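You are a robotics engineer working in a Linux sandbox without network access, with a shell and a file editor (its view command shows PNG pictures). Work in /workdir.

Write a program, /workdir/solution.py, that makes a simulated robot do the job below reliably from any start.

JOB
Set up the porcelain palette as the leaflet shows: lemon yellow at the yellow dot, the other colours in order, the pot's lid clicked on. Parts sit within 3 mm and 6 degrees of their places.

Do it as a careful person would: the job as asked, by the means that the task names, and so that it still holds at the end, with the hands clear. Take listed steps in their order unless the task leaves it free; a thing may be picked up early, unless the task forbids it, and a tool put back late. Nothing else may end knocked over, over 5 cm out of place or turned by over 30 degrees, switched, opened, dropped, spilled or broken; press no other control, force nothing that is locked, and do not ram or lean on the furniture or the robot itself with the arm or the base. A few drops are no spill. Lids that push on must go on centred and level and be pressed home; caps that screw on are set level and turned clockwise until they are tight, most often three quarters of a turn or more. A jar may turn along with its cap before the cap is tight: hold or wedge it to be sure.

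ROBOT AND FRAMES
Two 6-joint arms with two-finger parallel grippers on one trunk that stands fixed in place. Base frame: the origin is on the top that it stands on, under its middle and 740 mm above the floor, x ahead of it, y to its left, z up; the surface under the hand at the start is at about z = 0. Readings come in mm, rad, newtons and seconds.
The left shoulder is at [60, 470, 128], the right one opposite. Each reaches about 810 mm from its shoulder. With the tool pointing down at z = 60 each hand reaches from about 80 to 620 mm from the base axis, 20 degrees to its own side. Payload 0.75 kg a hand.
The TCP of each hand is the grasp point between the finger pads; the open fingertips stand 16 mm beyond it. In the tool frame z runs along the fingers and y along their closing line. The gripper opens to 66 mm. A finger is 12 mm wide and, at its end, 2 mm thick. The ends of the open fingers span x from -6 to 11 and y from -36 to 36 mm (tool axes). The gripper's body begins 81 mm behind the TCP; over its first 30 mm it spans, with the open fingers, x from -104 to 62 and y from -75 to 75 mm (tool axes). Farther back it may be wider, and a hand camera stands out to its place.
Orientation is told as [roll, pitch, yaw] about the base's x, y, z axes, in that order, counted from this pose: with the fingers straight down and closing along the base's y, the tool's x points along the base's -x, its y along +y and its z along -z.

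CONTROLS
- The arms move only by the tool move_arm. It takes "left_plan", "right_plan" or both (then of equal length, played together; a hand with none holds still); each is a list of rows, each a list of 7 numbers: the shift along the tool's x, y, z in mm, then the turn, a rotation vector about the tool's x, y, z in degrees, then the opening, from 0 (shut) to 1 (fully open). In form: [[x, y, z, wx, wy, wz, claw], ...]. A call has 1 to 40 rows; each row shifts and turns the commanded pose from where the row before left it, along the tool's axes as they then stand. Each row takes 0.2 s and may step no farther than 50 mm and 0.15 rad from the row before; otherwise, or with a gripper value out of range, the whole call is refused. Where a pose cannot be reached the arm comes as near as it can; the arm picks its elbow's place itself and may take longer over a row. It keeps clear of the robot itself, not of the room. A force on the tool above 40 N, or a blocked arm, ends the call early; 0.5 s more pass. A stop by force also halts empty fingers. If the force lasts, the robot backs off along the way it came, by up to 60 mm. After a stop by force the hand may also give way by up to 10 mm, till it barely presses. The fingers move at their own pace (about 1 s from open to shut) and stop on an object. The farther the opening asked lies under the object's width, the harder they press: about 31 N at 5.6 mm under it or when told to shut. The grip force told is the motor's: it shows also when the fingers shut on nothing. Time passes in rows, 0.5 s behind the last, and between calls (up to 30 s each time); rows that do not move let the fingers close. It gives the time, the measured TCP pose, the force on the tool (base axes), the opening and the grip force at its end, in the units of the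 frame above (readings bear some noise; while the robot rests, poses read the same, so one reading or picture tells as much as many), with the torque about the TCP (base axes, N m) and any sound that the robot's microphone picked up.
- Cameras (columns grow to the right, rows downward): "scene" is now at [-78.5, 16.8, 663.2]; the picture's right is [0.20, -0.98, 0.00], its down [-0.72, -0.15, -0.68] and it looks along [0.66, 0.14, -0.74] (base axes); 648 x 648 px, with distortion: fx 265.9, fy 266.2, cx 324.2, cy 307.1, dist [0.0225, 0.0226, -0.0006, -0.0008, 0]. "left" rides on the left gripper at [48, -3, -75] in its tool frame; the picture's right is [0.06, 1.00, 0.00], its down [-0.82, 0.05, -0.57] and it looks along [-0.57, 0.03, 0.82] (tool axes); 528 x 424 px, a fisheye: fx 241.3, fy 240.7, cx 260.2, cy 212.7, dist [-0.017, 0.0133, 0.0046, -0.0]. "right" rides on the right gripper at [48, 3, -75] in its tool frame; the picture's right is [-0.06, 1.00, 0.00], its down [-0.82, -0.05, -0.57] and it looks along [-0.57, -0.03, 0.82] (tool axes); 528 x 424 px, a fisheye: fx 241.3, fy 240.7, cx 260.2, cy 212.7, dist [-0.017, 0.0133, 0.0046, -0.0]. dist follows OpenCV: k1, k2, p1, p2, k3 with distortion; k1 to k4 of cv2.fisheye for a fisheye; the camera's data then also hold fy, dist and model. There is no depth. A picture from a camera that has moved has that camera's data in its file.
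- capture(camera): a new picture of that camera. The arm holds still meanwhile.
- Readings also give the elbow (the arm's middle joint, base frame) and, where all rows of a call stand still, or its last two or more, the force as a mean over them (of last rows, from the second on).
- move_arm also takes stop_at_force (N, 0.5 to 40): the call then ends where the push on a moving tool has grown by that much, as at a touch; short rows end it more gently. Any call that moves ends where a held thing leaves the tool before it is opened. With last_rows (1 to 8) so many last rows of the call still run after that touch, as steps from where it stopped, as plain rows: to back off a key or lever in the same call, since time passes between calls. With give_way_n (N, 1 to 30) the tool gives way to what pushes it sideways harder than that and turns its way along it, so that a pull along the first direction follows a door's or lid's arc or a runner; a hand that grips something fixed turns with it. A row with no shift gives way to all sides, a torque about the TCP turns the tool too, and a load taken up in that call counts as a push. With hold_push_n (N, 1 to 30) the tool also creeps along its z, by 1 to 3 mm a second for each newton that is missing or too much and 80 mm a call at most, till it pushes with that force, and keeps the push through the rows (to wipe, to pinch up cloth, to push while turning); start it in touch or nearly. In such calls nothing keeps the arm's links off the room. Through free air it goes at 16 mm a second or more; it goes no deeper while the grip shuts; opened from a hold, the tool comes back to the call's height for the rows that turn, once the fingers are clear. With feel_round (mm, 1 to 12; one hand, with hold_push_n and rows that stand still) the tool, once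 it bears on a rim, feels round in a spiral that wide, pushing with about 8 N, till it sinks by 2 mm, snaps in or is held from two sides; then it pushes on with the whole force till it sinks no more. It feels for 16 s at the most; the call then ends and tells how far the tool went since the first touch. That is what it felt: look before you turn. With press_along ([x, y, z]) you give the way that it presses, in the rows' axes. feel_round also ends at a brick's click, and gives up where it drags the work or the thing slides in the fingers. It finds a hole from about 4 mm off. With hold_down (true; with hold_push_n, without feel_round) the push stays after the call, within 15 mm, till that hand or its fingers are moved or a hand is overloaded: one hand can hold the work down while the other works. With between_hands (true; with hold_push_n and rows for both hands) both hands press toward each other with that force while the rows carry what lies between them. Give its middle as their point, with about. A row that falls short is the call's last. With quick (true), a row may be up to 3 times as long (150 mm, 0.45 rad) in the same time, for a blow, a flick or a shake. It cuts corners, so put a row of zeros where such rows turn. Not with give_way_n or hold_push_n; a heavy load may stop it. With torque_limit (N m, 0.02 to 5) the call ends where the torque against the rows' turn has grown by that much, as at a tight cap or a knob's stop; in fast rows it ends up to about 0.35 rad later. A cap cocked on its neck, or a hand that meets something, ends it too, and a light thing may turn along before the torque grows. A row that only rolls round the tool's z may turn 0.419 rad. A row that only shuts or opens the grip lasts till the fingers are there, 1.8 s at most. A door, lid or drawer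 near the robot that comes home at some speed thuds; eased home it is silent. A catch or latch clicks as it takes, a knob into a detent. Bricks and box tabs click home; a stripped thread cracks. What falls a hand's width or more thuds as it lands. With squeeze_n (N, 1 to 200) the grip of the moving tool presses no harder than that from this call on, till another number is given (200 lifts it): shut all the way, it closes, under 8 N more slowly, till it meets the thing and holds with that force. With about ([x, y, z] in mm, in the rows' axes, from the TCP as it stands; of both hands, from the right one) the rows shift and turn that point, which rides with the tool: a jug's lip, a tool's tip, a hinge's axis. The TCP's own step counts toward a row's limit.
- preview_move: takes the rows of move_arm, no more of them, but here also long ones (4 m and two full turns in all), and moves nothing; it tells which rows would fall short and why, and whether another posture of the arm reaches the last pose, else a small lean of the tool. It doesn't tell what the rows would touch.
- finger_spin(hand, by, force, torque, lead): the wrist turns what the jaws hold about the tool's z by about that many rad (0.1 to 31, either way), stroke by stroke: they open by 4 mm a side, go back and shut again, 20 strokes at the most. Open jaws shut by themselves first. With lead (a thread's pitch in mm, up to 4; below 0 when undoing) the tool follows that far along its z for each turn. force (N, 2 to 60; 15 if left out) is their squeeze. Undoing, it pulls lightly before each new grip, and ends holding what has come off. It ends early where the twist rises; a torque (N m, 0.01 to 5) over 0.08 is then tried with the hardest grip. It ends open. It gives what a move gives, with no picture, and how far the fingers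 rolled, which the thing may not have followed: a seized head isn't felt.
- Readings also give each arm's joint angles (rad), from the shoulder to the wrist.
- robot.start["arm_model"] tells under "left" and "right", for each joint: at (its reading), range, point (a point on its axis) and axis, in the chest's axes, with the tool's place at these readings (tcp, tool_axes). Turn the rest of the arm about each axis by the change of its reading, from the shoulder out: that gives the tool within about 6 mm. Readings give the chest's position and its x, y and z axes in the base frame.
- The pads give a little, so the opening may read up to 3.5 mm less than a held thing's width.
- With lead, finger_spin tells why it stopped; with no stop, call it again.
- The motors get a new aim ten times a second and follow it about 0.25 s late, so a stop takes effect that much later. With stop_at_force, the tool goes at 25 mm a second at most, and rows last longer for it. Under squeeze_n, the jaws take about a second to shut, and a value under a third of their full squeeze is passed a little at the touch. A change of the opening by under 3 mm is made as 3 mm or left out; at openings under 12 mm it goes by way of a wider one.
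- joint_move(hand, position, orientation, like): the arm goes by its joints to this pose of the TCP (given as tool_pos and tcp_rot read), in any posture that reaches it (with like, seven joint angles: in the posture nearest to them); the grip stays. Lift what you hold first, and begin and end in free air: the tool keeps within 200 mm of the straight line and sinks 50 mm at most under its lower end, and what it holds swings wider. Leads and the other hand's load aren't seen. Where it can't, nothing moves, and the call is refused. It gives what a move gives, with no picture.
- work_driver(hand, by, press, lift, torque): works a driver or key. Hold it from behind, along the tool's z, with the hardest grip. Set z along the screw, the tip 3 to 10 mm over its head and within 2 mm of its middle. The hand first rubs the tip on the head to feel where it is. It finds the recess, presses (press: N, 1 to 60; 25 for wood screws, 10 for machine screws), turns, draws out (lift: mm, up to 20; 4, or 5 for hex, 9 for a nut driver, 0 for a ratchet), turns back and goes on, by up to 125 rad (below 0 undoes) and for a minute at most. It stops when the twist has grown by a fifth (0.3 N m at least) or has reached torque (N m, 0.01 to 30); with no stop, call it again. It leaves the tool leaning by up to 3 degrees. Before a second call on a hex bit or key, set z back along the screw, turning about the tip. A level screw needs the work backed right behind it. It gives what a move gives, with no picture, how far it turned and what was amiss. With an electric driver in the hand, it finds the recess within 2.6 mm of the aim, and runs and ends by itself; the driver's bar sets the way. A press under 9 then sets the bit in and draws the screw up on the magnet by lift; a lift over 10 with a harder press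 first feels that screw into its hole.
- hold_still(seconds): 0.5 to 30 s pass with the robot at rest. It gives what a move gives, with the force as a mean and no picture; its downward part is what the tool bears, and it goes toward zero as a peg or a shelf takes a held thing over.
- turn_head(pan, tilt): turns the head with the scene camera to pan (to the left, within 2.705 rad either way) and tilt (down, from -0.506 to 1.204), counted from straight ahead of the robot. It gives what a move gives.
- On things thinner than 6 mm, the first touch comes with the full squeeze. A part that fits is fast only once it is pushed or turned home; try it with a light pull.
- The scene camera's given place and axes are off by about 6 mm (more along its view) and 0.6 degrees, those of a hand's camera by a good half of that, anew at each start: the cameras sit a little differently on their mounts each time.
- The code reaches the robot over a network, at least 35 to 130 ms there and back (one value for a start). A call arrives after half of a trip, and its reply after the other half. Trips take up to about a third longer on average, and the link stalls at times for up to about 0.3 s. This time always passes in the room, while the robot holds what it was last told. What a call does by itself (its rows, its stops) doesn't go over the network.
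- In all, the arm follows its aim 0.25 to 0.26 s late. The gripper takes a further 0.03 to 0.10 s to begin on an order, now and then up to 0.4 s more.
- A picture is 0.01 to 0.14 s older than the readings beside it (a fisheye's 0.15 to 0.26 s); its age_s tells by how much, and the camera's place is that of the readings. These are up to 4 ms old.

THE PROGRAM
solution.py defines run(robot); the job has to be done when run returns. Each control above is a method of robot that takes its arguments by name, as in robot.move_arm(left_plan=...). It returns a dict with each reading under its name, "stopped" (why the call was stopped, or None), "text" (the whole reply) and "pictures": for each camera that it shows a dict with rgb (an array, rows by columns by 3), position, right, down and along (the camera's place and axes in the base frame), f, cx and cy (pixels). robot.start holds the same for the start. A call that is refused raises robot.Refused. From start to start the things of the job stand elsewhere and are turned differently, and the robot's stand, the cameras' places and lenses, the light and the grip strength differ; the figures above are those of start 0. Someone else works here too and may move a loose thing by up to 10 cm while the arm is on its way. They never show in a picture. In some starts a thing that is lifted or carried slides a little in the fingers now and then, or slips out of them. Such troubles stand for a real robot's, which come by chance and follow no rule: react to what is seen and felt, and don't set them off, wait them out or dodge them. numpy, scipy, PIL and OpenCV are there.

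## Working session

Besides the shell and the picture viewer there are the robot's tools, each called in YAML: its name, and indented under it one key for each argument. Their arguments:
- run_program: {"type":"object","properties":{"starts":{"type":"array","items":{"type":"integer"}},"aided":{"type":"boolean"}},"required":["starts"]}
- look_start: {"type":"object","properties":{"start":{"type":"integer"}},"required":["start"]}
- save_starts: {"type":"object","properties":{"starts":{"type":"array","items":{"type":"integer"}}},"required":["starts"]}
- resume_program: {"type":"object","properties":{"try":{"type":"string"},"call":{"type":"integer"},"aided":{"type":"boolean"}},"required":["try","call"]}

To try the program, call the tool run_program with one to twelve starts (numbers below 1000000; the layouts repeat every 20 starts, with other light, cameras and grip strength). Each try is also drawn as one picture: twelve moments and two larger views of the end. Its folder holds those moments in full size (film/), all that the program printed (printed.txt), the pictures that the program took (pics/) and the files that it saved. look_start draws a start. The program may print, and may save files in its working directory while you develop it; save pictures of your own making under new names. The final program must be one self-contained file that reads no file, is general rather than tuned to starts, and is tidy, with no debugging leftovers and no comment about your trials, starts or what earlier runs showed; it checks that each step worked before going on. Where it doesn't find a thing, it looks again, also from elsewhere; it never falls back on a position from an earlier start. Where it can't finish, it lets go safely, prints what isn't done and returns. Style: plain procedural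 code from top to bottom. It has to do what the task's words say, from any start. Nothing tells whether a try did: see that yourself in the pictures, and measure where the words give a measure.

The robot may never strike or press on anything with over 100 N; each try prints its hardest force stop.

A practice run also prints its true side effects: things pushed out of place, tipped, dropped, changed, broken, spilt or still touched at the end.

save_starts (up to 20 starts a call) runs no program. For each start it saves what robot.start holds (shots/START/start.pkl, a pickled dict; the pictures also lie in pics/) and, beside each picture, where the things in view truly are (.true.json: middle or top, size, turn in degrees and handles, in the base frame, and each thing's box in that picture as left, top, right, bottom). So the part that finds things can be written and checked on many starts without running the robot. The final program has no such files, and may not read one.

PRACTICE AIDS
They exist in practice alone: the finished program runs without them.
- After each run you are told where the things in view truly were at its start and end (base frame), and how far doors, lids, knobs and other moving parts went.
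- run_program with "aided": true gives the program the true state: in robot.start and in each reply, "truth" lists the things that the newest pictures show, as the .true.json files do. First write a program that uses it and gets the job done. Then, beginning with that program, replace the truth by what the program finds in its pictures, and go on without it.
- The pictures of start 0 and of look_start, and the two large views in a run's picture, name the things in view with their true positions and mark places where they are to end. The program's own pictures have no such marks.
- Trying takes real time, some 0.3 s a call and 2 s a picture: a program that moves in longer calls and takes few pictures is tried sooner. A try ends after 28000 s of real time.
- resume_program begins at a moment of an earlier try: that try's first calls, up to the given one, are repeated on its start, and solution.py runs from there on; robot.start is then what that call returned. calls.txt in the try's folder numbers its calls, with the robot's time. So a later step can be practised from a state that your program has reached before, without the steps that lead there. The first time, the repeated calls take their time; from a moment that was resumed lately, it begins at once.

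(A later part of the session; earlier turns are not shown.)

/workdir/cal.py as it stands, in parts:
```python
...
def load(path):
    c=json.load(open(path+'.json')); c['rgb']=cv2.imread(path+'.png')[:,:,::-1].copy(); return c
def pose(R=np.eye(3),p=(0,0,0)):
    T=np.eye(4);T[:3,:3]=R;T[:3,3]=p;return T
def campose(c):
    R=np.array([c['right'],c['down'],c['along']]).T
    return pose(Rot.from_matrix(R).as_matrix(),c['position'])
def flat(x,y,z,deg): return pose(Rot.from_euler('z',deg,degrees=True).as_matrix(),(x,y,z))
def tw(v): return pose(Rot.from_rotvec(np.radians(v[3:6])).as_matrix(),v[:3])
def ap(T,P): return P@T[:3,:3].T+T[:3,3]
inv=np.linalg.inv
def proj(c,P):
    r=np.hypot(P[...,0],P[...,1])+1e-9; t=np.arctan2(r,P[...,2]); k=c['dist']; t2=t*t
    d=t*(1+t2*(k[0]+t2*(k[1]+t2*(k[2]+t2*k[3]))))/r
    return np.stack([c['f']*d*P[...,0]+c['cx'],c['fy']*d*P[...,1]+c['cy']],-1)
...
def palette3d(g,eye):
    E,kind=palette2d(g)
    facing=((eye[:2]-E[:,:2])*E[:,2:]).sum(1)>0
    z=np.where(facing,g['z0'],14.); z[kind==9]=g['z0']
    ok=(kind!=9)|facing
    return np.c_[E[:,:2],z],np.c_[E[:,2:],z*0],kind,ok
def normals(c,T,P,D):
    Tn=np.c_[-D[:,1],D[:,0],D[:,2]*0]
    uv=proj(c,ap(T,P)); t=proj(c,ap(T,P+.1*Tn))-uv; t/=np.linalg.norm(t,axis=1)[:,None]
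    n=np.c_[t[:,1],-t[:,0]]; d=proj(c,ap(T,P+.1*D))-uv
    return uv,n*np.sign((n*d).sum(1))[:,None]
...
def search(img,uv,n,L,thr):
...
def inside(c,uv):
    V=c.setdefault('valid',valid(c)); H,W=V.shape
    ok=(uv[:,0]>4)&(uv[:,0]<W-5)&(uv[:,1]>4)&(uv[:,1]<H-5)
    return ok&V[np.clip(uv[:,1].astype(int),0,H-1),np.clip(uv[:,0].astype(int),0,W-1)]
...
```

View /workdir/v/a.png

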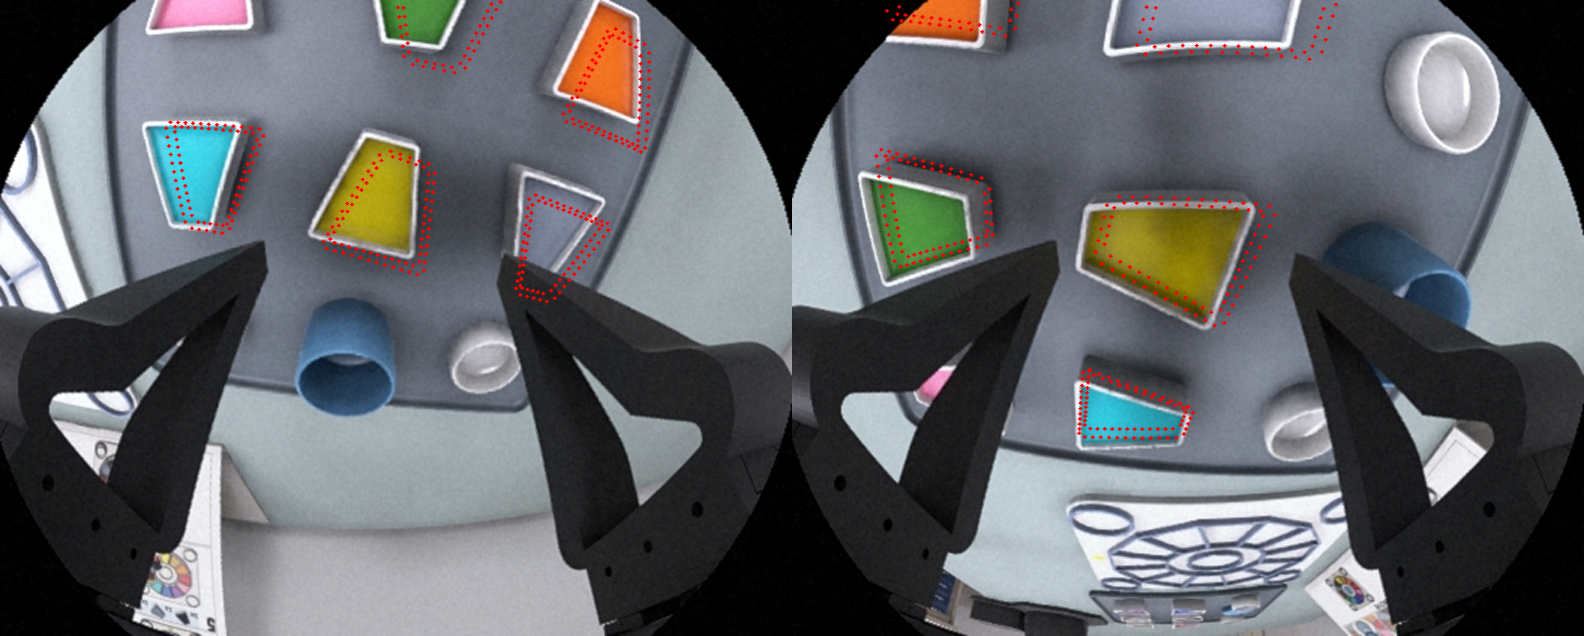

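run_program:
  starts: [0]

```text
start 0: the program crashed; ended at 102 s after 126 calls; force stops 0; side effects: none; picture: runs/004_start0/film.png
truly, at the start (base frame, mm): porcelain palette middle [329.0, 70.0, 7.0], turned -90.0 degrees; lemon yellow paint well middle [308.0, 392.0, 14.0], turned -95.0 degrees; ochre paint well middle [242.0, -307.0, 14.0], turned -90.0 degrees; orange paint well middle [220.0, 473.0, 14.0], turned -85.0 degrees; scarlet paint well middle [330.0, -307.0, 14.0], turned 85.0 degrees; rose paint well middle [221.0, 309.0, 14.0], turned -90.0 degrees; violet paint well middle [242.0, -143.0, 14.0], turned -85.0 degrees; ultramarine paint well middle [330.0, -143.0, 14.0], turned 85.0 degrees; turquoise paint well middle [309.0, 310.0, 14.0], turned 90.0 degrees; sap green paint well middle [220.0, 391.0, 14.0], turned 95.0 degrees; burnt sienna paint well middle [242.0, -225.0, 14.0], turned 85.0 degrees; slate grey paint well middle [308.0, 474.0, 14.0], turned 90.0 degrees; lamp black paint well middle [330.0, -225.0, 14.0], turned -85.0 degrees; small mixing cup middle [396.0, 474.0, 14.0], turned -90.0 degrees; small mixing cup middle [397.0, 310.0, 14.0], turned -90.0 degrees; small mixing cup middle [418.0, -143.0, 14.0], turned -90.0 degrees
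truly, at the end (base frame, mm): porcelain palette middle [329.0, 70.0, 7.0], turned -90.0 degrees; lemon yellow paint well middle [308.0, 392.0, 14.0], turned -95.0 degrees; ochre paint well middle [242.0, -307.0, 14.0], turned -90.0 degrees; orange paint well middle [220.0, 473.0, 14.0], turned -85.0 degrees; scarlet paint well middle [330.0, -307.0, 14.0], turned 85.0 degrees; rose paint well middle [221.0, 309.0, 14.0], turned -90.0 degrees; violet paint well middle [242.0, -143.0, 14.0], turned -85.0 degrees; ultramarine paint well middle [330.0, -143.0, 14.0], turned 85.0 degrees; turquoise paint well middle [309.0, 310.0, 14.0], turned 90.0 degrees; sap green paint well middle [220.0, 391.0, 14.0], turned 95.0 degrees; burnt sienna paint well middle [242.0, -225.0, 14.0], turned 85.0 degrees; slate grey paint well middle [308.0, 474.0, 14.0], turned 90.0 degrees; lamp black paint well middle [330.0, -225.0, 14.0], turned -85.0 degrees; small mixing cup middle [396.0, 474.0, 14.0], turned -90.0 degrees; small mixing cup middle [397.0, 310.0, 14.0], turned -90.0 degrees; small mixing cup middle [418.0, -143.0, 14.0], turned -90.0 degrees

left cmd [300.  60.  70.] [0. 1. 0.] -> [ 0.9  0.2 -3.7] [0.2 0.3 0. ] [6.7, -12.5, 0.6] None 73.5
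left cmd [300.  60.  70.] [0. 0. 0.] -> [ 0.9  0.  -4.2] [0.5 0.5 0. ] [7.8, -13.7, -0.1] None 74.3
left cmd [300.  60.  70.] [-0. -1. -0.] -> [ 0.9  0.9 -7.3] [0.7 0.6 0.2] [8.9, -15.5, -1.6] None 75.2
left cmd [300.  60.  70.] [-0. -2. -0.] -> [ 1.1  0.5 -6.8] [0.9 0.5 0. ] [9.9, -15.5, -0.8] None 76.0
left cmd [300.  60.  70.] [-0. -3. -0.] -> [ 0.2  0.7 -7. ] [0.6 0.5 0. ] [9.5, -15.5, -1.8] None 76.8
left cmd [300.  60.  70.] [-0. -4. -0.] -> [ 0.9  0.2 -6.9] [0.8 0.6 0.2] [8.9, -15.4, -1.5] None 77.6
left cmd [300.  60.  70.] [0. 0. 0.] -> [-1.5  2.1 -3. ] [ 0.3 -0.2  0.1] [-4.5, 7.8, -3.0] None 78.5
left cmd [300.  60.  70.] [0. 0. 1.] -> [-2.   1.7 -1.1] [ 0.3  0.1 -0.5] [-6.3, 8.6, -3.3] None 79.3
left cmd [300.  60.  70.] [0. 0. 2.] -> [-1.9  1.5 -0.9] [ 0.2  0.1 -0.4] [-4.4, 6.3, -2.0] None 80.2
left cmd [300.  60.  70.] [0. 0. 3.] -> [-1.9  1.4 -0.9] [ 0.2  0.1 -0.1] [-0.2, 1.5, 0.2] None 81.0
left cmd [300.  60.  70.] [0. 0. 4.] -> [-1.8  1.4 -0.8] [ 0.2  0.1 -0.4] [0.1, 0.2, 0.0] None 81.8
left cmd [300.  60.  70.] [0. 0. 2.] -> [-1.8  1.3 -0.8] [0.2 0.1 0.2] [-0.6, 0.6, -0.9] None 82.8
left cmd [300.  60.  70.] [0. 0. 1.] -> [-1.7  1.3 -0.7] [0.2 0.1 0.2] [-2.2, 2.9, -0.7] None 83.6
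left cmd [300.  60.  70.] [0. 0. 0.] -> [-1.6  1.2 -0.6] [0.2 0.  0.3] [-0.3, 0.0, -0.3] None 84.4
left cmd [300.  60.  70.] [-0. -0. -1.] -> [-1.6  1.2 -0.6] [0.1 0.  0.2] [-1.0, 0.3, -0.6] None 85.2
left cmd [300.  60.  70.] [-0. -0. -2.] -> [-1.3  1.2 -0.4] [ 0.1  0.  -0. ] [-1.2, 2.5, 0.3] None 86.1
left cmd [300.  60.  70.] [-0. -0. -3.] -> [-1.3  1.1 -0.4] [0.1 0.  0.1] [-0.4, 0.4, -0.3] None 86.9
left cmd [300.  60.  70.] [-0. -0. -4.] -> [-1.2  1.1 -0.3] [0.1 0.  0.1] [0.0, -0.6, -0.4] None 87.7
left cmd [300.  60.  70.] [0. 0. 0.] -> [-1.2  1.  -0.3] [ 0.1  0.  -0.6] [-0.6, 1.3, 0.8] None 88.6
[-0.7  1.2  1. ]
left cmd [300.  60.  70.] [0, 0, 0] -> [-0.4  0.4  0.6] [ 0.  -0.1 -0.2] [2.4, -5.1, 1.4] None 101.4
Traceback (most recent call last):
  File "solution.py", line 36, in run
    go(h,base,[0,0,0],claw,6); r=cap(h); print(r['left_grip_width'])
                                               ~^^^^^^^^^^^^^^^^^^^
KeyError: 'left_grip_width'
```

```bash
cd /workdir; head -84 runs/004_start0/printed.txt | sed 's/left cmd//; s/None//; s/\[0, 0, 0\]//' | tr -s ' '
```

```text
 [300. 60. 130.] -> [ 0.9 -0.4 -6.4] [ 0.9 0.5 -0.2] [9.9, -16.6, 0.4] 1.4
 [300. 60. 70.] -> [ 1.5 -0.7 7.9] [-0.6 -0.4 -0.1] [0.5, -2.4, 4.4] 2.4
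 [300. 60. 70.] -> [ 1.4 -0.8 7.4] [-0.6 -0.4 -0.1] [0.8, -2.6, 3.9] 3.4
 [300. 60. 70.] -> [ 1.3 -0.7 7.2] [-0.5 -0.4 -0.1] [1.2, -2.0, 4.2] 4.2
 [300. 60. 70.] -> [ 1.2 -0.6 6.9] [-0.5 -0.4 -0.1] [1.0, -1.7, 4.2] 5.0
 [302. 60. 70.] -> [-1. -0.4 5.3] [-0.3 -0.3 -0.1] [-3.0, 3.9, 2.2] 5.8
 [304. 60. 70.] -> [-1.6 0.6 3.7] [-0.2 -0.2 -0.1] [-7.6, 10.5, -0.9] 6.6
 [306. 60. 70.] -> [-2.2 1.2 3. ] [-0.1 -0.1 -0.1] [-7.4, 10.3, 0.2] 7.4
 [308. 60. 70.] -> [-2.2 1.3 3.3] [-0.2 -0.2 -0.1] [-8.5, 12.7, -1.5] 8.4
 [310. 60. 70.] -> [-2.3 1.2 2.5] [-0.1 -0.2 -0.1] [-8.0, 12.9, -1.1] 9.2
 [312. 60. 70.] -> [-2.3 0.8 2.5] [-0.2 -0.2 -0.1] [-7.6, 13.1, -1.4] 10.1
 [310. 60. 70.] -> [0. 0.8 2.5] [-0.2 -0.2 -0.1] [-2.4, 4.6, 0.1] 11.1
 [308. 60. 70.] -> [1.5 0.4 2.5] [-0.1 -0.2 -0.1] [-0.5, 0.2, 1.1] 11.9
 [306. 60. 70.] -> [2. 0.3 1.6] [-0.1 -0.1 -0.1] [5.3, -6.9, 2.5] 12.7
 [304. 60. 70.] -> [ 1.6 -0.2 0.6] [ 0.1 -0.1 -0.1] [6.1, -7.8, 2.1] 13.6
 [302. 60. 70.] -> [ 2. -0.1 -0.5] [ 0.2 0. -0.1] [5.8, -9.4, 2.4] 14.5
 [300. 60. 70.] -> [ 1.4 0.3 -3.1] [ 0.4 0.2 -0.1] [7.0, -12.1, 1.5] 15.3
 [298. 60. 70.] -> [ 1.7 0.3 -3.7] [ 0.5 0.2 -0.1] [7.8, -13.5, 0.4] 16.3
 [296. 60. 70.] -> [ 1.5 1. -5.7] [ 0.8 0.3 -0.1] [10.0, -13.7, -1.5] 17.1
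 [294. 60. 70.] -> [ 1.7 1. -6.6] [ 0.9 0.4 -0.1] [10.1, -14.5, -1.4] 17.9
 [292. 60. 70.] -> [ 1.6 0.9 -6.3] [ 0.8 0.4 -0.1] [9.2, -15.5, -1.3] 18.7
 [290. 60. 70.] -> [ 1.6 0.8 -6.2] [ 0.9 0.4 -0.1] [9.4, -15.3, -1.0] 19.5
 [288. 60. 70.] -> [ 1.6 0.9 -7. ] [ 0.9 0.4 -0.1] [8.7, -16.0, -1.3] 20.4
 [292. 60. 70.] -> [-2.5 1. -6.9] [ 0.8 0.4 -0.1] [1.9, -5.4, -3.8] 21.4
 [296. 60. 70.] -> [-2.9 1.9 -5.5] [ 0.7 0.3 -0.1] [-3.8, 6.4, -5.4] 22.3
 [300. 60. 70.] -> [-2.5 1.6 -1.7] [ 0.4 0.1 -0.1] [-4.2, 8.9, -3.6] 23.1
 [300. 62. 70.] -> [-2.2 -0.4 -1.6] [ 0.3 0.1 -0.1] [0.5, -1.7, -0.9] 24.0
 [300. 64. 70.] -> [-1.7 -1.6 -2. ] [ 0.4 0.1 -0.1] [6.7, -10.2, 0.9] 24.9
 [300. 66. 70.] -> [-1.1 -1.6 -4.3] [ 0.6 0.2 -0.1] [6.9, -14.0, 0.5] 25.7
 [300. 68. 70.] -> [-0.9 -1. -6.8] [ 0.8 0.4 -0.1] [9.0, -14.9, -0.7] 26.5
 [300. 70. 70.] -> [-1.1 -0.8 -6.5] [ 0.8 0.4 -0.1] [9.3, -15.1, -2.0] 27.3
 [300. 72. 70.] -> [-1.6 -1.6 -6.3] [ 0.8 0.4 -0.2] [8.7, -15.4, -1.3] 28.1
 [300. 70. 70.] -> [-1.6 0.4 -6.2] [ 0.8 0.3 -0.1] [5.8, -12.1, -1.3] 29.1
 [300. 68. 70.] -> [-1.5 2.4 -6.1] [ 0.8 0.3 -0.1] [-0.1, -0.8, -4.2] 29.9
 [300. 66. 70.] -> [-0.6 3.1 -4.1] [ 0.5 0.2 -0.2] [-3.9, 7.1, -3.9] 30.7
 [300. 64. 70.] -> [-0.2 2.7 -1.1] [ 0.2 0. -0.1] [-5.9, 9.7, -2.6] 31.5
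 [300. 62. 70.] -> [0.4 3. 1.3] [ 0. -0.1 -0.1] [-6.8, 12.1, -1.8] 32.3
 [300. 60. 70.] -> [1.1 2.8 2. ] [-0.1 -0.2 -0.1] [-7.2, 12.5, -1.9] 33.2
 [300. 58. 70.] -> [0.2 2.5 1.9] [-0.1 -0.2 -0.1] [-7.1, 13.1, -1.8] 34.1
 [300. 56. 70.] -> [0.8 2.3 2. ] [-0.1 -0.2 -0.1] [-7.0, 13.9, -1.4] 34.9
 [300. 54. 70.] -> [0.4 2.8 1.9] [-0.1 -0.2 -0.1] [-7.6, 13.9, -1.9] 35.7
 [300. 52. 70.] -> [0.7 2.6 1.7] [-0.1 -0.2 -0.1] [-6.7, 13.5, -1.9] 36.5
 [300. 50. 70.] -> [0.2 2.1 1.8] [-0.1 -0.2 -0.1] [-7.6, 13.0, -2.3] 37.4
 [300. 48. 70.] -> [0.5 2.1 2. ] [-0.1 -0.2 -0.1] [-7.3, 12.3, -1.6] 38.2
 [300. 52. 70.] -> [ 0.4 -1.9 1.6] [-0.1 -0.2 -0.1] [4.4, -7.2, 2.8] 39.1
 [300. 56. 70.] -> [-1.1 -1.6 -4.3] [ 0.6 0.2 -0.1] [7.1, -13.7, -0.3] 39.9
 [300. 60. 70.] -> [-1.1 -1.2 -6.9] [ 0.9 0.4 -0.1] [8.3, -16.2, -1.7] 40.8
 [300. 60. 72.] -> [-0.5 -0.7 -7.7] [ 0.8 0.3 -0.1] [7.5, -13.7, -2.7] 41.7
 [300. 60. 74.] -> [-0.7 -0.5 -8.3] [ 0.7 0.3 -0.1] [6.3, -10.6, -4.8] 42.5
 [300. 60. 76.] -> [-0.9 -0.1 -9.1] [ 0.8 0.3 -0.1] [5.1, -11.2, -5.3] 43.3
 [300. 60. 78.] -> [ -1.5 1.2 -10.7] [ 1.1 0.5 -0.1] [3.0, -3.9, -5.8] 44.1
 [300. 60. 80.] -> [ -2. 1.4 -10.9] [ 1.1 0.5 -0.1] [2.8, -5.5, -6.8] 45.0
 [300. 60. 82.] -> [ -2.4 2.2 -11.7] [ 1.3 0.6 -0.1] [0.7, -0.9, -8.0] 45.8
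 [300. 60. 80.] -> [-2.3 2. -9.2] [ 1.3 0.6 -0.1] [1.0, -0.5, -5.4] 46.8
 [300. 60. 78.] -> [-1.6 1.2 -6.7] [ 1. 0.4 -0.1] [4.4, -7.2, -1.6] 47.7
 [300. 60. 76.] -> [-0.8 0. -4.6] [ 0.7 0.3 -0.1] [5.8, -11.9, -0.4] 48.5
 [300. 60. 74.] -> [-0.5 -0.7 -2.8] [ 0.4 0.1 -0.1] [6.7, -9.8, 0.8] 49.3
 [300. 60. 72.] -> [ 0. -0.8 -1.3] [ 0.3 0. -0.1] [6.1, -11.6, 1.9] 50.1
 [300. 60. 70.] -> [ 0.3 -1.3 0.7] [ 0.1 -0.1 -0.1] [4.9, -8.9, 2.5] 50.9
 [300. 60. 68.] -> [-0.6 -0.6 0.4] [ 0.2 0. -0.1] [4.4, -9.2, 1.8] 51.9
 [300. 60. 66.] -> [-0.2 -1.1 2.1] [ 0. -0.2 -0.1] [3.7, -7.3, 2.1] 52.7
 [300. 60. 64.] -> [ 0. -1.4 3.6] [-0.1 -0.2 -0.1] [3.8, -7.2, 2.7] 53.5
 [300. 60. 62.] -> [ 0.4 -1.5 4.7] [-0.3 -0.3 -0.1] [2.7, -4.9, 2.9] 54.3
 [300. 60. 60.] -> [ 0.2 -1.3 5. ] [-0.3 -0.3 -0.1] [3.2, -5.2, 3.7] 55.1
 [300. 60. 58.] -> [ 0.5 -1.7 6.8] [-0.4 -0.4 -0.1] [2.0, 0.0, 4.2] 56.0
 [300. 60. 62.] -> [ 0.2 -1.2 2.6] [-0.3 -0.3 -0.1] [-1.6, 1.3, 0.0] 56.9
 [300. 60. 66.] -> [-0.8 0.4 -1.4] [ 0.1 -0.1 -0.1] [-1.2, 0.3, -2.0] 57.7
 [300. 60. 70.] -> [-1.9 2.6 -5.1] [ 0.7 0.3 -0.1] [-4.0, 4.8, -4.7] 58.5
 [300. 60. 70.] [1. 0. 0.] -> [-0.6 1.7 -1. ] [ 0. -0.1 0. ] [-5.6, 9.8, -2.8] 59.4
 [300. 60. 70.] [2. 0. 0.] -> [0.2 2. 2.8] [-0.5 -0.1 0.2] [-6.7, 14.2, -2.2] 60.2
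 [300. 60. 70.] [3. 0. 0.] -> [0.1 1.9 2.6] [-0.3 0.1 0.2] [-7.5, 14.4, -1.9] 61.0
 [300. 60. 70.] [4. 0. 0.] -> [-1. 1.9 2.5] [-0.3 -0.3 0.1] [-7.4, 13.7, -1.0] 61.8
 [300. 60. 70.] [2. 0. 0.] -> [-1. -1.2 -0.5] [ 0.4 -0.2 -0.1] [5.7, -10.1, 1.9] 62.8
 [300. 60. 70.] [1. 0. 0.] -> [-1.5 -0.4 -6.6] [0.7 0.4 0. ] [8.5, -15.2, -0.6] 63.6
 [300. 60. 70.] [0. 0. 0.] -> [-0.1 -0.2 -7.2] [0.8 0.3 0. ] [9.3, -15.7, -0.8] 64.4
 [300. 60. 70.] [-1. -0. -0.] -> [-1. -0.6 -6.2] [ 0.8 0.1 -0.1] [9.2, -14.9, -0.9] 65.2
 [300. 60. 70.] [-2. -0. -0.] -> [-0.7 0.3 -6.3] [ 0.9 0. -0.2] [9.1, -15.4, -0.7] 66.0
 [300. 60. 70.] [-3. -0. -0.] -> [-0.2 0.2 -6.4] [ 0.8 0.4 -0.1] [8.2, -15.9, -0.9] 66.8
 [300. 60. 70.] [-4. -0. -0.] -> [-1.3 -0.3 -6.6] [ 0.9 0.3 -0.2] [8.9, -15.3, -1.8] 67.6
 [300. 60. 70.] [0. 0. 0.] -> [-0.1 1.6 2.2] [-0.5 -0.2 -0.1] [-6.5, 11.3, -1.3] 68.5
 [300. 60. 70.] [0. 1. 0.] -> [-1.7 1.3 1.9] [ 0.1 -0.3 -0.1] [-7.0, 13.3, -2.2] 69.4
 [300. 60. 70.] [0. 2. 0.] -> [-1.3 1.2 1.9] [-0.2 -0.5 -0.2] [-7.6, 12.5, -1.8] 70.2
 [300. 60. 70.] [0. 3. 0.] -> [-1.4 0.9 2. ] [ 0.1 -0.6 -0.2] [-7.6, 12.0, -1.5] 71.0
 [300. 60. 70.] [0. 4. 0.] -> [-2.1 0.4 2. ] [-0.2 -0.4 -0.2] [-7.9, 12.8, -1.4] 71.8
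```

```bash
cd /workdir; cat >> cal.py <<'E'
G={'a0': 46.77, 'a1': 50.08, 'b0': 101.53, 'b1': 104.73, 'w': 3.24, 'p0': 25.64, 'p1': 28.91, 'cc': 101.89, 'c0': 22.62, 'c1': 25.64, 'z0': 8.79}
def fitpal(c,t,Ls=(12,10,8,6,4,3,2,2)):
    img=cv2.GaussianBlur(c['rgb'][:,:,0].astype(np.float32),(0,0),.7)
    for L in Ls:
        P,D,kind,ok=palette3d(G,inv(t)[:3,3]); uv,n=normals(c,t,P,D)
        d,k=search(img,uv,n,L,3); ok&=k&inside(c,uv)
        tg=(uv+n*d[:,None])[ok]
        s=least_squares(lambda x:((proj(c,ap(t@tw(x),P[ok]))-tg)*n[ok]).sum(1),np.zeros(6),loss='cauchy',f_scale=L/5)
        t=t@tw(s.x)
    return t,(abs(s.fun)<.6).sum()
E
cat > t4.py <<'E'
from cal import *
import glob
TW=flat(329,70,0,-90);off=np.eye(4)
camtool=pose(np.array([[.056,.998,0],[-.82,.046,-.571],[-.57,.032,.821]]).T,(48,-3,-75))
for i,f in enumerate(sorted(glob.glob('runs/004_start0/pics/*_left.png'))[1:]):
    c=load(f[:-4]); rd=campose(c)
    if i==0:
        best=max((fitpal(c,inv(rd)@TW@flat(a,b,0,0)) for a in(-8,0,8) for b in(-8,0,8)),key=lambda r:r[1]); t,n=best
    else: t,n=fitpal(c,inv(rd@off)@TW,(6,4,3,2,2))
    true=TW@inv(t); off=inv(rd)@true
    a=true@inv(camtool);b=rd@inv(camtool)
    print(f[-12:],n,b[:3,3],a[:3,3]-b[:3,3],np.degrees(Rot.from_matrix(true[:3,:3]@rd[:3,:3].T).as_rotvec()))
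E
python3 t4.py
```

```text
003_left.png 593 [301.39  59.02  77.96] [ 7.12  3.58 -0.11] [ 1.15  0.31 -1.75]
014_left.png 542 [309.89  60.92  72.58] [ 6.44  2.92 -3.46] [ 1.05  0.31 -1.79]
022_left.png 551 [301.15  60.46  67.13] [ 7.45  3.28 -3.45] [ 1.05  0.32 -1.73]
030_left.png 551 [289.37  60.91  62.98] [ 7.3   3.52 -3.54] [ 1.04  0.34 -1.76]
035_left.png 551 [297.23  61.5   68.47] [ 7.01  3.06 -3.73] [ 1.08  0.3  -1.82]
043_left.png 548 [298.29  70.63  64.09] [ 7.34  3.11 -3.81] [ 1.04  0.34 -1.76]
051_left.png 544 [300.9   62.91  72.39] [ 7.21  3.2  -3.62] [ 1.1   0.3  -1.75]
059_left.png 571 [300.42  50.    72.2 ] [ 7.16  3.76 -3.39] [ 1.1   0.3  -1.74]
063_left.png 546 [298.77  58.95  63.38] [ 7.24  2.76 -4.02] [ 1.07  0.34 -1.75]
071_left.png 566 [297.65  62.35  70.71] [ 7.21  3.37 -3.77] [ 1.06  0.38 -1.75]
079_left.png 564 [299.83  58.57  70.79] [ 7.45  3.31 -3.56] [ 1.07  0.3  -1.74]
087_left.png 546 [300.28  58.37  64.96] [ 7.29  3.24 -3.54] [ 1.08  0.3  -1.77]
092_left.png 543 [298.01  62.47  65.16] [ 7.35  3.05 -3.84] [ 0.98  0.3  -1.76]
097_left.png 580 [299.22  61.75  72.65] [ 7.32  3.86 -3.25] [ 1.1   0.39 -1.67]
106_left.png 530 [298.77  59.31  63.62] [ 7.    3.24 -3.93] [ 1.19  0.3  -1.8 ]
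113_left.png 590 [298.2   60.43  72.04] [ 6.27  3.15 -3.56] [ 1.06 -0.03 -2.14]
122_left.png 510 [300.76  60.39  63.35] [ 7.92  3.62 -3.25] [ 1.12  0.52 -1.68]
129_left.png 564 [298.05  61.11  69.4 ] [ 7.44  3.85 -3.52] [ 1.1   0.32 -1.75]
138_left.png 569 [298.54  61.12  69.92] [ 7.3   2.81 -3.67] [ 1.03  0.31 -1.75]
143_left.png 534 [299.65  60.46  70.86] [ 7.17  3.17 -3.51] [ 1.09  0.3  -1.74]
```

```bash
cd /workdir; cat > p0_geom.py <<'E'
import cv2
import numpy as np
from scipy.ndimage import map_coordinates
from scipy.optimize import linear_sum_assignment
from scipy.spatial.transform import Rotation

inv = np.linalg.inv
norm = np.linalg.norm
DOWN = np.diag([-1.0, 1.0, -1.0, 1.0])


def frame(rotation, position):
    pose = np.eye(4)
    pose[:3, :3], pose[:3, 3] = rotation, position
    return pose


def shift(x=0.0, y=0.0, z=0.0):
    return frame(np.eye(3), (x, y, z))


def twist(step):
    """Pose from a shift (mm) and a rotation vector (degrees)."""
    return frame(cv2.Rodrigues(np.radians(np.array(step[3:], float)))[0], step[:3])


def untwist(pose):
    return np.r_[pose[:3, 3], Rotation.from_matrix(pose[:3, :3]).as_rotvec(degrees=True)]


def flat(x, y, z, yaw):
    return twist([x, y, z, 0, 0, yaw])


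def yaw_of(pose):
    return np.degrees(np.arctan2(pose[1, 0] - pose[0, 1], pose[0, 0] + pose[1, 1]))


def tilt_of(pose):
    return np.degrees(np.arccos(np.clip(pose[2, 2], -1, 1)))


def wrap(angle, period=360.0):
    return (angle + period / 2) % period - period / 2


def unit(angle):
    return np.array([np.cos(np.radians(angle)), np.sin(np.radians(angle))])


def carry(pose, points):
    return points @ pose[:3, :3].T + pose[:3, 3]


E
cat > exp.py <<'E'
import pickle
JOINTS=[0,1,3,4,5,6]
def make_arm(start,name):
    m=start['arm_model'][name]; chest=np.array(start['chest position'])
    axes=np.array(m['axis'])[JOINTS]
    return dict(name=name,at=np.array(m['at'])[JOINTS],axis=axes/norm(axes,axis=1)[:,None],point=np.array(m['point'])[JOINTS]+chest,
      home=frame(Rotation.from_matrix(np.array(m['tool_axes']).T).as_matrix(),m['tcp']+chest),range=np.array(m['range'])[JOINTS],
      band={1:np.zeros(6),-1:np.zeros(6)},claw=1.0)
def forward(arm,q):
    T=np.eye(4);axes=[];pts=[]
    for a,p,d in zip(arm['axis'],arm['point'],q-arm['at']):
        axes.append(T[:3,:3]@a);pts.append(carry(T,p))
        R=cv2.Rodrigues(a*d)[0]; T=T@frame(R,p-R@p)
    T=T@arm['home']; axes=np.array(axes)
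    return T,np.vstack([np.cross(axes,T[:3,3]-np.array(pts)).T,axes.T])
def solve(arm,goal,q):
    for _ in range(40):
        T,J=forward(arm,q)
        e=np.r_[goal[:3,3]-T[:3,3],cv2.Rodrigues(goal[:3,:3]@T[:3,:3].T)[0].ravel()]
        dq=np.linalg.solve(J,e); m=abs(dq).max(); q=q+dq*min(1,.3/max(m,1e-9))
        if m<1e-6: break
    return q
def readpose(r,h): return frame(Rotation.from_euler('xyz',r[h+'_tcp_rot']).as_matrix(),r[h+'_tool_pos'])@DOWN
def run(robot):
    np.set_printoptions(precision=1,suppress=True,linewidth=160)
    log=[]
    def note(arm,r):
        arm['read']=readpose(r,arm['name']); arm['q']=solve(arm,arm['read'],np.array(r[arm['name']+'_joint angles'])[JOINTS])
    def send(arm,goal,extra=1):
        a=arm['cmd']; d=untwist(inv(a)@goal); n=int(max(1,np.ceil(max(norm(d[:3])/35,norm(d[3:])/7))))
        poses=[a@twist(d*i/n) for i in range(n+1)]
        rows=[[*map(float,untwist(inv(p)@q)),arm['claw']] for p,q in zip(poses,poses[1:])]+[[0]*6+[arm['claw']]]*extra
        r=robot.move_arm(**{arm['name']+'_plan':rows}); arm['cmd']=goal; note(arm,r); return r
    def step(arm,goal):
        q0=arm['q']; qg=solve(arm,goal,q0); d=qg-q0; b=arm['band']
        mv=abs(d)>0.0006
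        qc=np.where(mv,qg+np.where(d>0,b[1],b[-1]),q0+(b[1]+b[-1])/2)
        send(arm,forward(arm,qc)[0]); e=qc-arm['q']
        b[1]=np.where(mv&(d>0),e,b[1]); b[-1]=np.where(mv&(d<0),e,b[-1])
        print('  err',arm['read'][:3,3]-goal[:3,3],untwist(inv(goal)@arm['read'])[3:],'want',d*1e3,'e',e*1e3)
        log.append((arm['name'],q0,qg,qc,arm['q']))
    for h,sg in(('left',1),('right',-1)):
        arm=make_arm(robot.start,h); note(arm,robot.start)
        print('fk',untwist(inv(arm['read'])@forward(arm,np.array(robot.start[h+'_joint angles'])[JOINTS])[0]))
        r=robot.joint_move(hand=h,position=[330,sg*470,260],orientation=[0,0,0],like=list(robot.start[h+'_joint angles']))
        note(arm,r); arm['cmd']=flat(330,sg*470,260,0)@DOWN; print(r['time_s'],r[h+'_tool_pos'],r[h+'_tcp_rot'],r['stopped'])
        if h=='left': L=arm
    for arm,sg in((L,1),(arm,-1)):
        for (x,y,yaw) in[(300,sg*300,30),(380,0,-60*sg)]:
            print(arm['name'],x,y)
            step(arm,flat(x,y,120,yaw)@DOWN)
            for o in [(0,0,90),(1.5,0,80),(1.5,1,77),(0,1,74),(0,0,72)]:
                print(o)
                for i in range(3): step(arm,flat(x+o[0],y+o[1],o[2],yaw)@DOWN)
            step(arm,flat(x,y,120,yaw)@DOWN)
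        if sg==1:
            for j in (0,1,2):
                q=solve(arm,arm['cmd'],arm['q'])
                for i in range(16):
                    q[j]+=0.0006*(1,-1,1)[j]+(0.01*(1,-1,1)[j] if i==0 else 0); send(arm,forward(arm,q)[0]); print('%.1f'%(1e3*(q[j]-arm['q'][j])),end=' ')
                print()
        step(arm,flat(330,sg*470,260,0)@DOWN)
    for claw in (0.85,0.75,0.5,0.25,0,1):
        r=robot.move_arm(left_plan=[[0]*6+[claw]]*5,right_plan=[[0]*6+[claw]]*5); robot.capture(camera='left'); r2=robot.capture(camera='right'); print(r['left_grip_width'],r['right_grip_width'],r['left_grip_force'])
    print(r2.keys()); robot.capture(camera='scene')
    pickle.dump((robot.start,log),open('log.pkl','wb'))
E
cat p0_geom.py exp.py > solution.py
```

```text
(no output)
```

run_program:
  starts: [5]

```text
start 5: the program ran to its end; ended at 141 s after 139 calls; force stops 0; side effects: none; picture: runs/005_start5/film.png
truly, at the start (base frame, mm): porcelain palette middle [344.0, -28.0, 7.0], turned -93.0 degrees; lemon yellow paint well middle [306.0, 277.0, 14.0], turned -92.0 degrees; ochre paint well middle [246.0, -411.0, 14.0], turned -89.0 degrees; orange paint well middle [214.0, 354.0, 14.0], turned -82.0 degrees; scarlet paint well middle [334.0, -410.0, 14.0], turned 86.0 degrees; rose paint well middle [223.0, 190.0, 14.0], turned -87.0 degrees; violet paint well middle [244.0, -247.0, 14.0], turned -84.0 degrees; ultramarine paint well middle [332.0, -246.0, 14.0], turned 86.0 degrees; turquoise paint well middle [311.0, 195.0, 14.0], turned 93.0 degrees; sap green paint well middle [219.0, 272.0, 14.0], turned 98.0 degrees; burnt sienna paint well middle [245.0, -329.0, 14.0], turned 86.0 degrees; slate grey paint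 well middle [302.0, 359.0, 14.0], turned 93.0 degrees; lamp black paint well middle [333.0, -328.0, 14.0], turned -84.0 degrees; small mixing cup middle [389.0, 364.0, 14.0], turned -87.0 degrees; small mixing cup middle [399.0, 200.0, 14.0], turned -87.0 degrees; small mixing cup middle [420.0, -244.0, 14.0], turned -89.0 degrees
truly, at the end (base frame, mm): porcelain palette middle [344.0, -28.0, 7.0], turned -93.0 degrees; lemon yellow paint well middle [306.0, 277.0, 14.0], turned -92.0 degrees; ochre paint well middle [246.0, -411.0, 14.0], turned -89.0 degrees; orange paint well middle [214.0, 354.0, 14.0], turned -82.0 degrees; scarlet paint well middle [334.0, -410.0, 14.0], turned 86.0 degrees; rose paint well middle [223.0, 190.0, 14.0], turned -87.0 degrees; violet paint well middle [244.0, -247.0, 14.0], turned -84.0 degrees; ultramarine paint well middle [332.0, -246.0, 14.0], turned 86.0 degrees; turquoise paint well middle [311.0, 195.0, 14.0], turned 93.0 degrees; sap green paint well middle [219.0, 272.0, 14.0], turned 98.0 degrees; burnt sienna paint well middle [245.0, -329.0, 14.0], turned 86.0 degrees; slate grey paint well middle [302.0, 359.0, 14.0], turned 93.0 degrees; lamp black paint well middle [322.0, -356.0, 14.0], turned -84.0 degrees; small mixing cup middle [389.0, 364.0, 14.0], turned -87.0 degrees; small mixing cup middle [399.0, 200.0, 14.0], turned -87.0 degrees; small mixing cup middle [420.0, -244.0, 14.0], turned -89.0 degrees
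0.   0.5 -0.2] want [  1.8 -77.8 -93.6  -0.5 167.4  -1.5] e [  4.4 -17.6 -18.2   1.2   1.   -0. ]
right 380 0
  err [ 0.   0.9 -6. ] [-0.   0.1  0.1] want [  356.8  1049.2 -1639.1    -1.    581.   -163. ] e [  3.5   0.1 -37.   -1.5  18.6  -2.2]
(0, 0, 90)
  err [ -0.5   0.2 -12.7] [-0.1  1.5 -0.1] want [  -0.9  -34.8  147.1    0.1 -114.3   -2.1] e [ -5.  -52.8  22.6   1.5 -18.   -1.3]
  err [ 0.8 -1.7  0.8] [-0.1 -0.3  0.3] want [ -0.9 -35.1  24.4  -0.  -15.3   0.9] e [ -1.4 -38.7  -1.4  -0.7  -3.2   2.2]
  err [0.2 0.3 1.9] [-0.   0.1  0.1] want [  3.7  14.1 -24.   -2.4  14.8  -1.6] e [  3.5  -6.8 -17.6  -1.4   4.   -2.5]
(1.5, 0, 80)
  err [-1.   0.4 -1.1] [0.1 0.2 0.1] want [ -2.2  -3.6  46.5   0.1 -44.9  -3.4] e [ -4.  -42.4   2.    3.9  -6.7  -6.3]
  err [ 0.1  0.1 -0.4] [-0.2 -0.1  0. ] want [-2.6 -3.7  3.4  2.3 -3.5 -3.8] e [ -2.9 -40.8  -2.4   1.7  -2.1  -5.4]
  err [0.8 0.3 1.7] [ 0.  -0.2  0.1] want [ 1.1  1.6 -4.4 -3.1  4.6  0.9] e [  4.4  -6.4 -12.6  -1.7   2.7   0.9]
(1.5, 1, 77)
  err [-0.9  0.2 -3.5] [ 0.1  0.1 -0.1] want [ 2.   5.9  4.5 -0.3 -6.4 -0.3] e [  2.2  -6.2 -14.4   2.5   7.8  -2.4]
  err [-0.4 -0.6 -0.8] [ 0.   0.2 -0.2] want [ -2.3   0.2 -12.    2.1  10.   -0.4] e [ -2.9 -22.7 -17.2   1.9   3.3   1.9]
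  err [-0.5 -0.7 -0.6] [ 0.   0.2 -0.2] want [-0.1  1.  -4.6  0.2  0.6  3.7] e [ -0.4  -4.3 -23.    0.1   5.8   4.6]
(0, 1, 74)
  err [ 0.9 -0.4  1.7] [-0.   0.1  0.4] want [  2.1  -4.3  16.2   0.2 -14.9   5.9] e [  3.8 -44.9  -0.8   0.   -3.6  -0.9]
  err [0.9 0.7 3. ] [-0.  -0.3 -0.3] want [  1.7  -4.2  13.6   0.1 -11.4  -5.5] e [  4.6 -44.4   8.1  -0.5  -7.    0.2]
  err [-0.4 -0.2  0.9] [-0.1  0.  -0.2] want [ 0.8  0.6  8.9 -0.5 -3.5  5.6] e [  4.6 -22.3   6.2  -0.4  -7.8   2.8]
(0, 0, 72)
  err [0.1 0.9 1.8] [ 0.1 -0.1  0.1] want [ -1.   -3.1  15.5  -1.  -12.5   2.8] e [ -4.3 -46.9  16.9   0.2 -13.9  -0.8]
  err [-0.7 -0.5 -1.4] [0.1 0.1 0.1] want [-1.4 -2.5 10.8  1.9 -6.1 -3.6] e [ -5.6 -44.    6.9   4.1  -8.6  -3.3]
  err [1.5 1.3 0.6] [-0.1 -0.3  0.1] want [ -1.3   2.8 -10.    2.1   5.3  -3.5] e [ -3.9 -10.8  -8.6   1.7   0.3  -2.8]
  err [-0.1  0.5  2.2] [-0.1  0.2 -0.1] want [   1.7   30.7 -217.5   -2.4  191.7    0.5] e [  4.5 -29.2  34.5  -1.6 -27.6  -0.9]
  err [-5.2 -0.3  2. ] [ 0.  -0.9  0.2] want [ -972.7 -1222.5  1344.     -1.7  -124.6    76. ] e [ -2.8 -17.3 -10.3  -1.6  -2.1  -2.7]
55.9 55.9 0.1
50.0 48.9 0.0
32.9 32.9 0.2
17.0 15.9 0.0
0.0 0.0 25.8
65.9 65.9 0.0
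dict_keys(['stopped', 'text', 'taken', 'pictures'])
```

```bash
cd /workdir; head -5 runs/005_start5/printed.txt; grep -A4 -B0 -E '^[-0-9.]+ [-0-9.]+ [-0-9.]+ [-0-9.]+ ' runs/005_start5/printed.txt | head -3; python3 -c "
import pickle,numpy as np
import matplotlib; matplotlib.use('Agg'); import matplotlib.pyplot as plt
s,log=pickle.load(open('runs/005_start5/log.pkl','rb'))
fig,ax=plt.subplots(6,1,figsize=(16,12))
for j in range(6):
    dq=np.array([l[4][j]-l[1][j] for l in log])*1e3; e=np.array([l[3][j]-l[4][j] for l in log])*1e3
    ax[j].plot(e,'k-',lw=.5); ax[j].scatter(range(len(e)),e,c=np.clip(dq,-3,3),cmap='coolwarm',s=20+10*np.clip(abs(dq),0,10)); ax[j].grid()
    for i in range(len(e)): ax[j].text(i,e[i],'%.0f'%dq[i],fontsize=7)
plt.tight_layout(); plt.savefig('v/a.png')
"
```

```text
fk [-0.1  0.2 -0.4  0.1 -0.1 -0.1]
1.0 [333.7, 469.6, 255.3] [0.003, 0.009, -0.004] None
fk [ 0.1  0.   0.1 -0.1 -0.   0.1]
2.1 [332.8, -468.7, 255.5] [-0.004, 0.012, 0.0] None
left 300 300
3.7 4.1 4.5 5.0 5.3 5.8 6.2 4.7 5.5 5.1 5.2 5.9 5.4 5.6 5.1 4.4 
-20.8 -20.4 -22.5 -24.7 -22.0 -25.6 -27.8 -25.0 -25.4 -27.4 -34.3 -32.0 -27.9 -29.5 -31.6 -31.7 
-14.7 -9.6 -8.4 -3.8 -2.5 -4.5 -21.0 -21.9 -49.0 -48.2 -46.4 -44.7 -44.0 -45.9 -45.1 -50.0 Traceback (most recent call last):
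  File "<string>", line 3, in <module>
    import matplotlib; matplotlib.use('Agg'); import matplotlib.pyplot as plt
    ^^^^^^^^^^^^^^^^^
ModuleNotFoundError: No module named 'matplotlib'
```

```bash
cd /workdir; sed -n 5,28p runs/005_start5/printed.txt | tr -s ' '; grep -A23 'right 300' runs/005_start5/printed.txt | tr -s ' '
```

```text
left 300 300
 err [-0.9 2.9 0.9] [-0.3 0.1 -0.2] want [ 612.1 131.2 331.2 3.7 -471.7 1139.7] e [ 5.8 4.9 -1.9 0.8 -9.2 2.2]
(0, 0, 90)
 err [-0.6 -0.9 0.8] [ 0.2 -0.1 0.2] want [ 5.9 49.8 60. 0.8 -116.1 2.1] e [ 1.8 8.3 -2.7 1.4 -8.3 1.4]
 err [-1.3 -0.1 -2.5] [-0.3 0.3 0.2] want [-4.1 3.5 -0.8 0.6 0.9 -0.8] e [-1.2 3.1 -3.6 -1.4 2.3 3.8]
 err [-1.8 0.9 -2.3] [-0.6 0.4 -0.3] want [-1.2 -5.3 -3.6 -2.8 2.3 3.8] e [-0.7 -5.2 -6.6 -2.5 -1.6 -2.3]
(1.5, 0, 80)
 err [ 0.9 -0.5 0.5] [ 0.1 -0. -0.3] want [ -2.4 16.1 11.3 -2.5 -39.4 -6.6] e [-0.1 1.4 1.1 -3. -9.6 -0.8]
 err [ 1.1 -0.1 0.4] [-0. -0.1 -0.1] want [ 0.6 -1.7 3.9 -0.5 -1.3 -4.5] e [ 2.4 -6.9 4.6 0.4 -10.5 -2.6]
 err [-0.3 0.8 -1.6] [-0.1 -0. 0.4] want [ 0.6 -1.7 3.5 2.1 -1. -1.8] e [ 3.5 -8.8 0.5 -0.4 -6.4 4.6]
(1.5, 1, 77)
 err [-0.3 -0.1 -1.4] [-0.2 0.1 0.1] want [-1.7 1.9 3.3 1. -7. 4.4] e [-0.8 -3.4 0.5 -0.5 -6.1 -1.4]
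 err [-0.3 0. -1.3] [-0.2 0.1 0.2] want [-0.8 -4.8 0. -0.1 0.3 0.9] e [ -1.4 -13.2 -3.1 -1.7 -4.2 1.8]
 err [-0.4 0. -1.2] [-0.2 0.1 0.2] want [-0.5 -4.4 -0. -0.1 -0.1 3.1] e [ 0.9 -17.1 -3.1 -1.8 -4.2 4.7]
(0, 1, 74)
 err [-0.3 0.2 0.1] [ 0. -0.1 0.1] want [ 2.2 -2.1 9.5 -0.1 -11.8 5.9] e [ 2.2 -15.3 -1.1 0.5 -5.4 3.9]
 err [-0.3 0.4 0. ] [ 0.2 -0.1 -0. ] want [-1.3 1.8 -1.7 2.1 0.7 -0.8] e [ -1.2 0.2 -10.8 0.2 2.5 4. ]
 err [-1.3 0.8 -1.4] [-0.4 0.2 -0.3] want [ 0.2 3.6 -4.2 0.7 4.1 -0.6] e [ -0.1 -2.4 -13.2 0.4 0. -1.4]
(0, 0, 72)
 err [ 1.2 -0.7 0.1] [ 0.3 -0.1 -0.3] want [ 2.3 2.9 -1. 0.2 -9.5 -3.2] e [ 2.8 -3.2 -12. -1.8 -0.5 -0.7]
 err [ 0.9 -0.7 0. ] [ 0.3 -0.1 0.2] want [ 0.6 -0.8 1.3 -0.3 4.9 -4.7] e [ 0.2 -15.5 -0.9 -1.4 5.4 3.1]
 err [ 0.2 -0.4 -0.1] [ 0.1 -0.1 -0.4] want [ 0. -0.2 0.2 -0.4 5.4 3.8] e [-0.6 -8.9 -7.3 0.2 8.5 -5.5]
 err [-1.2 0.8 -1.1] [-0.8 0.3 -0.4] want [ -1.4 -77.1 -95.2 1.1 175. -9.3] e [ -2.2 -21.8 -9.3 1.7 -2.7 -4.7]
left 380 0
right 300 -300
 err [-0.6 -1.3 -2.6] [-0.1 0.4 -0. ] want [ 608.4 132.6 330.4 4. -475. 85.1] e [ 4.2 -3.8 -5.3 -2.8 2.4 5.7]
(0, 0, 90)
 err [0.1 0.1 1.4] [-0.1 0.1 0.1] want [ 4.2 41.1 56.5 -2.8 -104.4 5.7] e [ 5.5 -2.4 -1.6 -2.4 -3.6 6.5]
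 err [-0.2 1. 0.1] [0.2 0. 0.2] want [ 1.3 1.4 3.7 -2.4 -5.9 0.8] e [ 0.4 -3.7 0.2 1. -4.4 -3.9]
 err [-0.7 0.4 -0.9] [0.2 0. 0.1] want [ -5.2 -1.3 1.8 3.4 -0.8 -10.4] e [-4.5 -0.6 -2.5 0.6 -1.4 -7.7]
(1.5, 0, 80)
 err [0.7 0.3 1.5] [0.2 0. 0.1] want [ -7.4 20.6 11.6 3.4 -32.5 -10.7] e [ -6. -3.5 3.1 4. -7.4 -12.5]
 err [ 0.3 -1. -0.7] [-0.1 0. -0.6] want [-1.5 0.2 5.5 3.4 -6. -4.8] e [-1.3 -2.5 0.6 1.7 -4.6 3.7]
 err [-0.6 -1.7 -1.2] [-0.1 0.2 -0.5] want [ 4.7 -0.2 -2.5 -2.3 2.8 16.3] e [ 5.4 -1.3 -5.3 -1.5 1.9 10.9]
(1.5, 1, 77)
 err [-0.4 0. 1.4] [ 0. -0.2 0.2] want [ 7.8 7.8 -2. -2.6 -8.7 17.5] e [ 4.4 1.9 -6.1 -1.2 -6.2 6.2]
 err [ 0.4 1. -0.7] [ 0. -0.3 0.2] want [-1. 5.4 -0.8 0.3 -1.6 -4.8] e [-3.6 0.9 -7.6 0.5 1.3 -2.5]
 err [-1.2 -0.6 -1.1] [0.1 0.4 0.1] want [-2.3 -1. -1.6 0.6 7.6 -6.2] e [-5.2 -3. -9.2 1.2 -1.3 -6.4]
(0, 1, 74)
 err [-1.4 0.4 -0.6] [ 0.1 0.4 -0.3] want [ 1.4 -0.5 8. 1.5 -14.6 -1. ] e [-0.3 -3.3 1.3 3.3 -3.9 -6.6]
 err [-0.9 -0.5 -0.9] [ 0.1 0.4 -0.1] want [-4.8 -2.7 0.8 1.6 -5.2 -0.2] e [-6.5 -6. 1.2 4.8 -7.9 -0.8]
 err [ 0.2 0.2 -1. ] [ 0. 0. -0.] want [-1.3 -2.9 -0.1 1.5 -4.1 -0.7] e [-6.6 -8.7 -4.6 4.8 -4.5 -6.4]
(0, 0, 72)
 err [-0.2 -1. -1. ] [ 0. 0.1 -0.1] want [-2.9 -0.7 4.8 0. -4. -2.5] e [-4.1 -9.6 -1.7 1.6 -2.6 -2.4]
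 err [-0.3 -0.7 -1. ] [-0.1 0.1 0.4] want [ 2.5 -0.9 -2.9 -0.2 1.8 4. ] e [ 2.5 -10.6 -12. -0.6 0.7 3.8]
 err [-0.2 -0.7 0.1] [-0. 0.2 0.2] want [ 2.8 -1. -2.7 -2.6 2. -2.4] e [ 4.3 -11.1 -11. -1.7 -3.8 -3.9]
 err [-1.2 -0.7 -3.9] [ 0. 0.5 -0.2] want [ 1.8 -77.8 -93.6 -0.5 167.4 -1.5] e [ 4.4 -17.6 -18.2 1.2 1. -0. ]
right 380 0
```

```bash
cd /workdir; python3 - <<'E'
s=open('exp.py').read()
i=s.index("    for arm,sg in((L,1)")
s=s[:i]+'''    arm=L
    send(arm,flat(320,200,100,0)@DOWN); send(arm,flat(320,200,70,0)@DOWN)
    q=solve(arm,arm['cmd'],arm['q'])
    for j,st,n in((0,1,14),(1,2,18),(2,2,18),(4,1.5,14),(5,1.5,12)):
        for d in [1]*n+[-1]*(n+4)+[1]*4:
            q=q.copy(); q[j]+=d*st*1e-3; r=send(arm,forward(arm,q)[0],2); log.append((j,q,arm['q'].copy(),r['left_joint angles'],r['left_mean force']))
    pickle.dump((robot.start,log),open('log.pkl','wb'))
'''
open('exp2.py','w').write(s)
E
cat p0_geom.py exp2.py > solution.py
```

```text
(no output)
```

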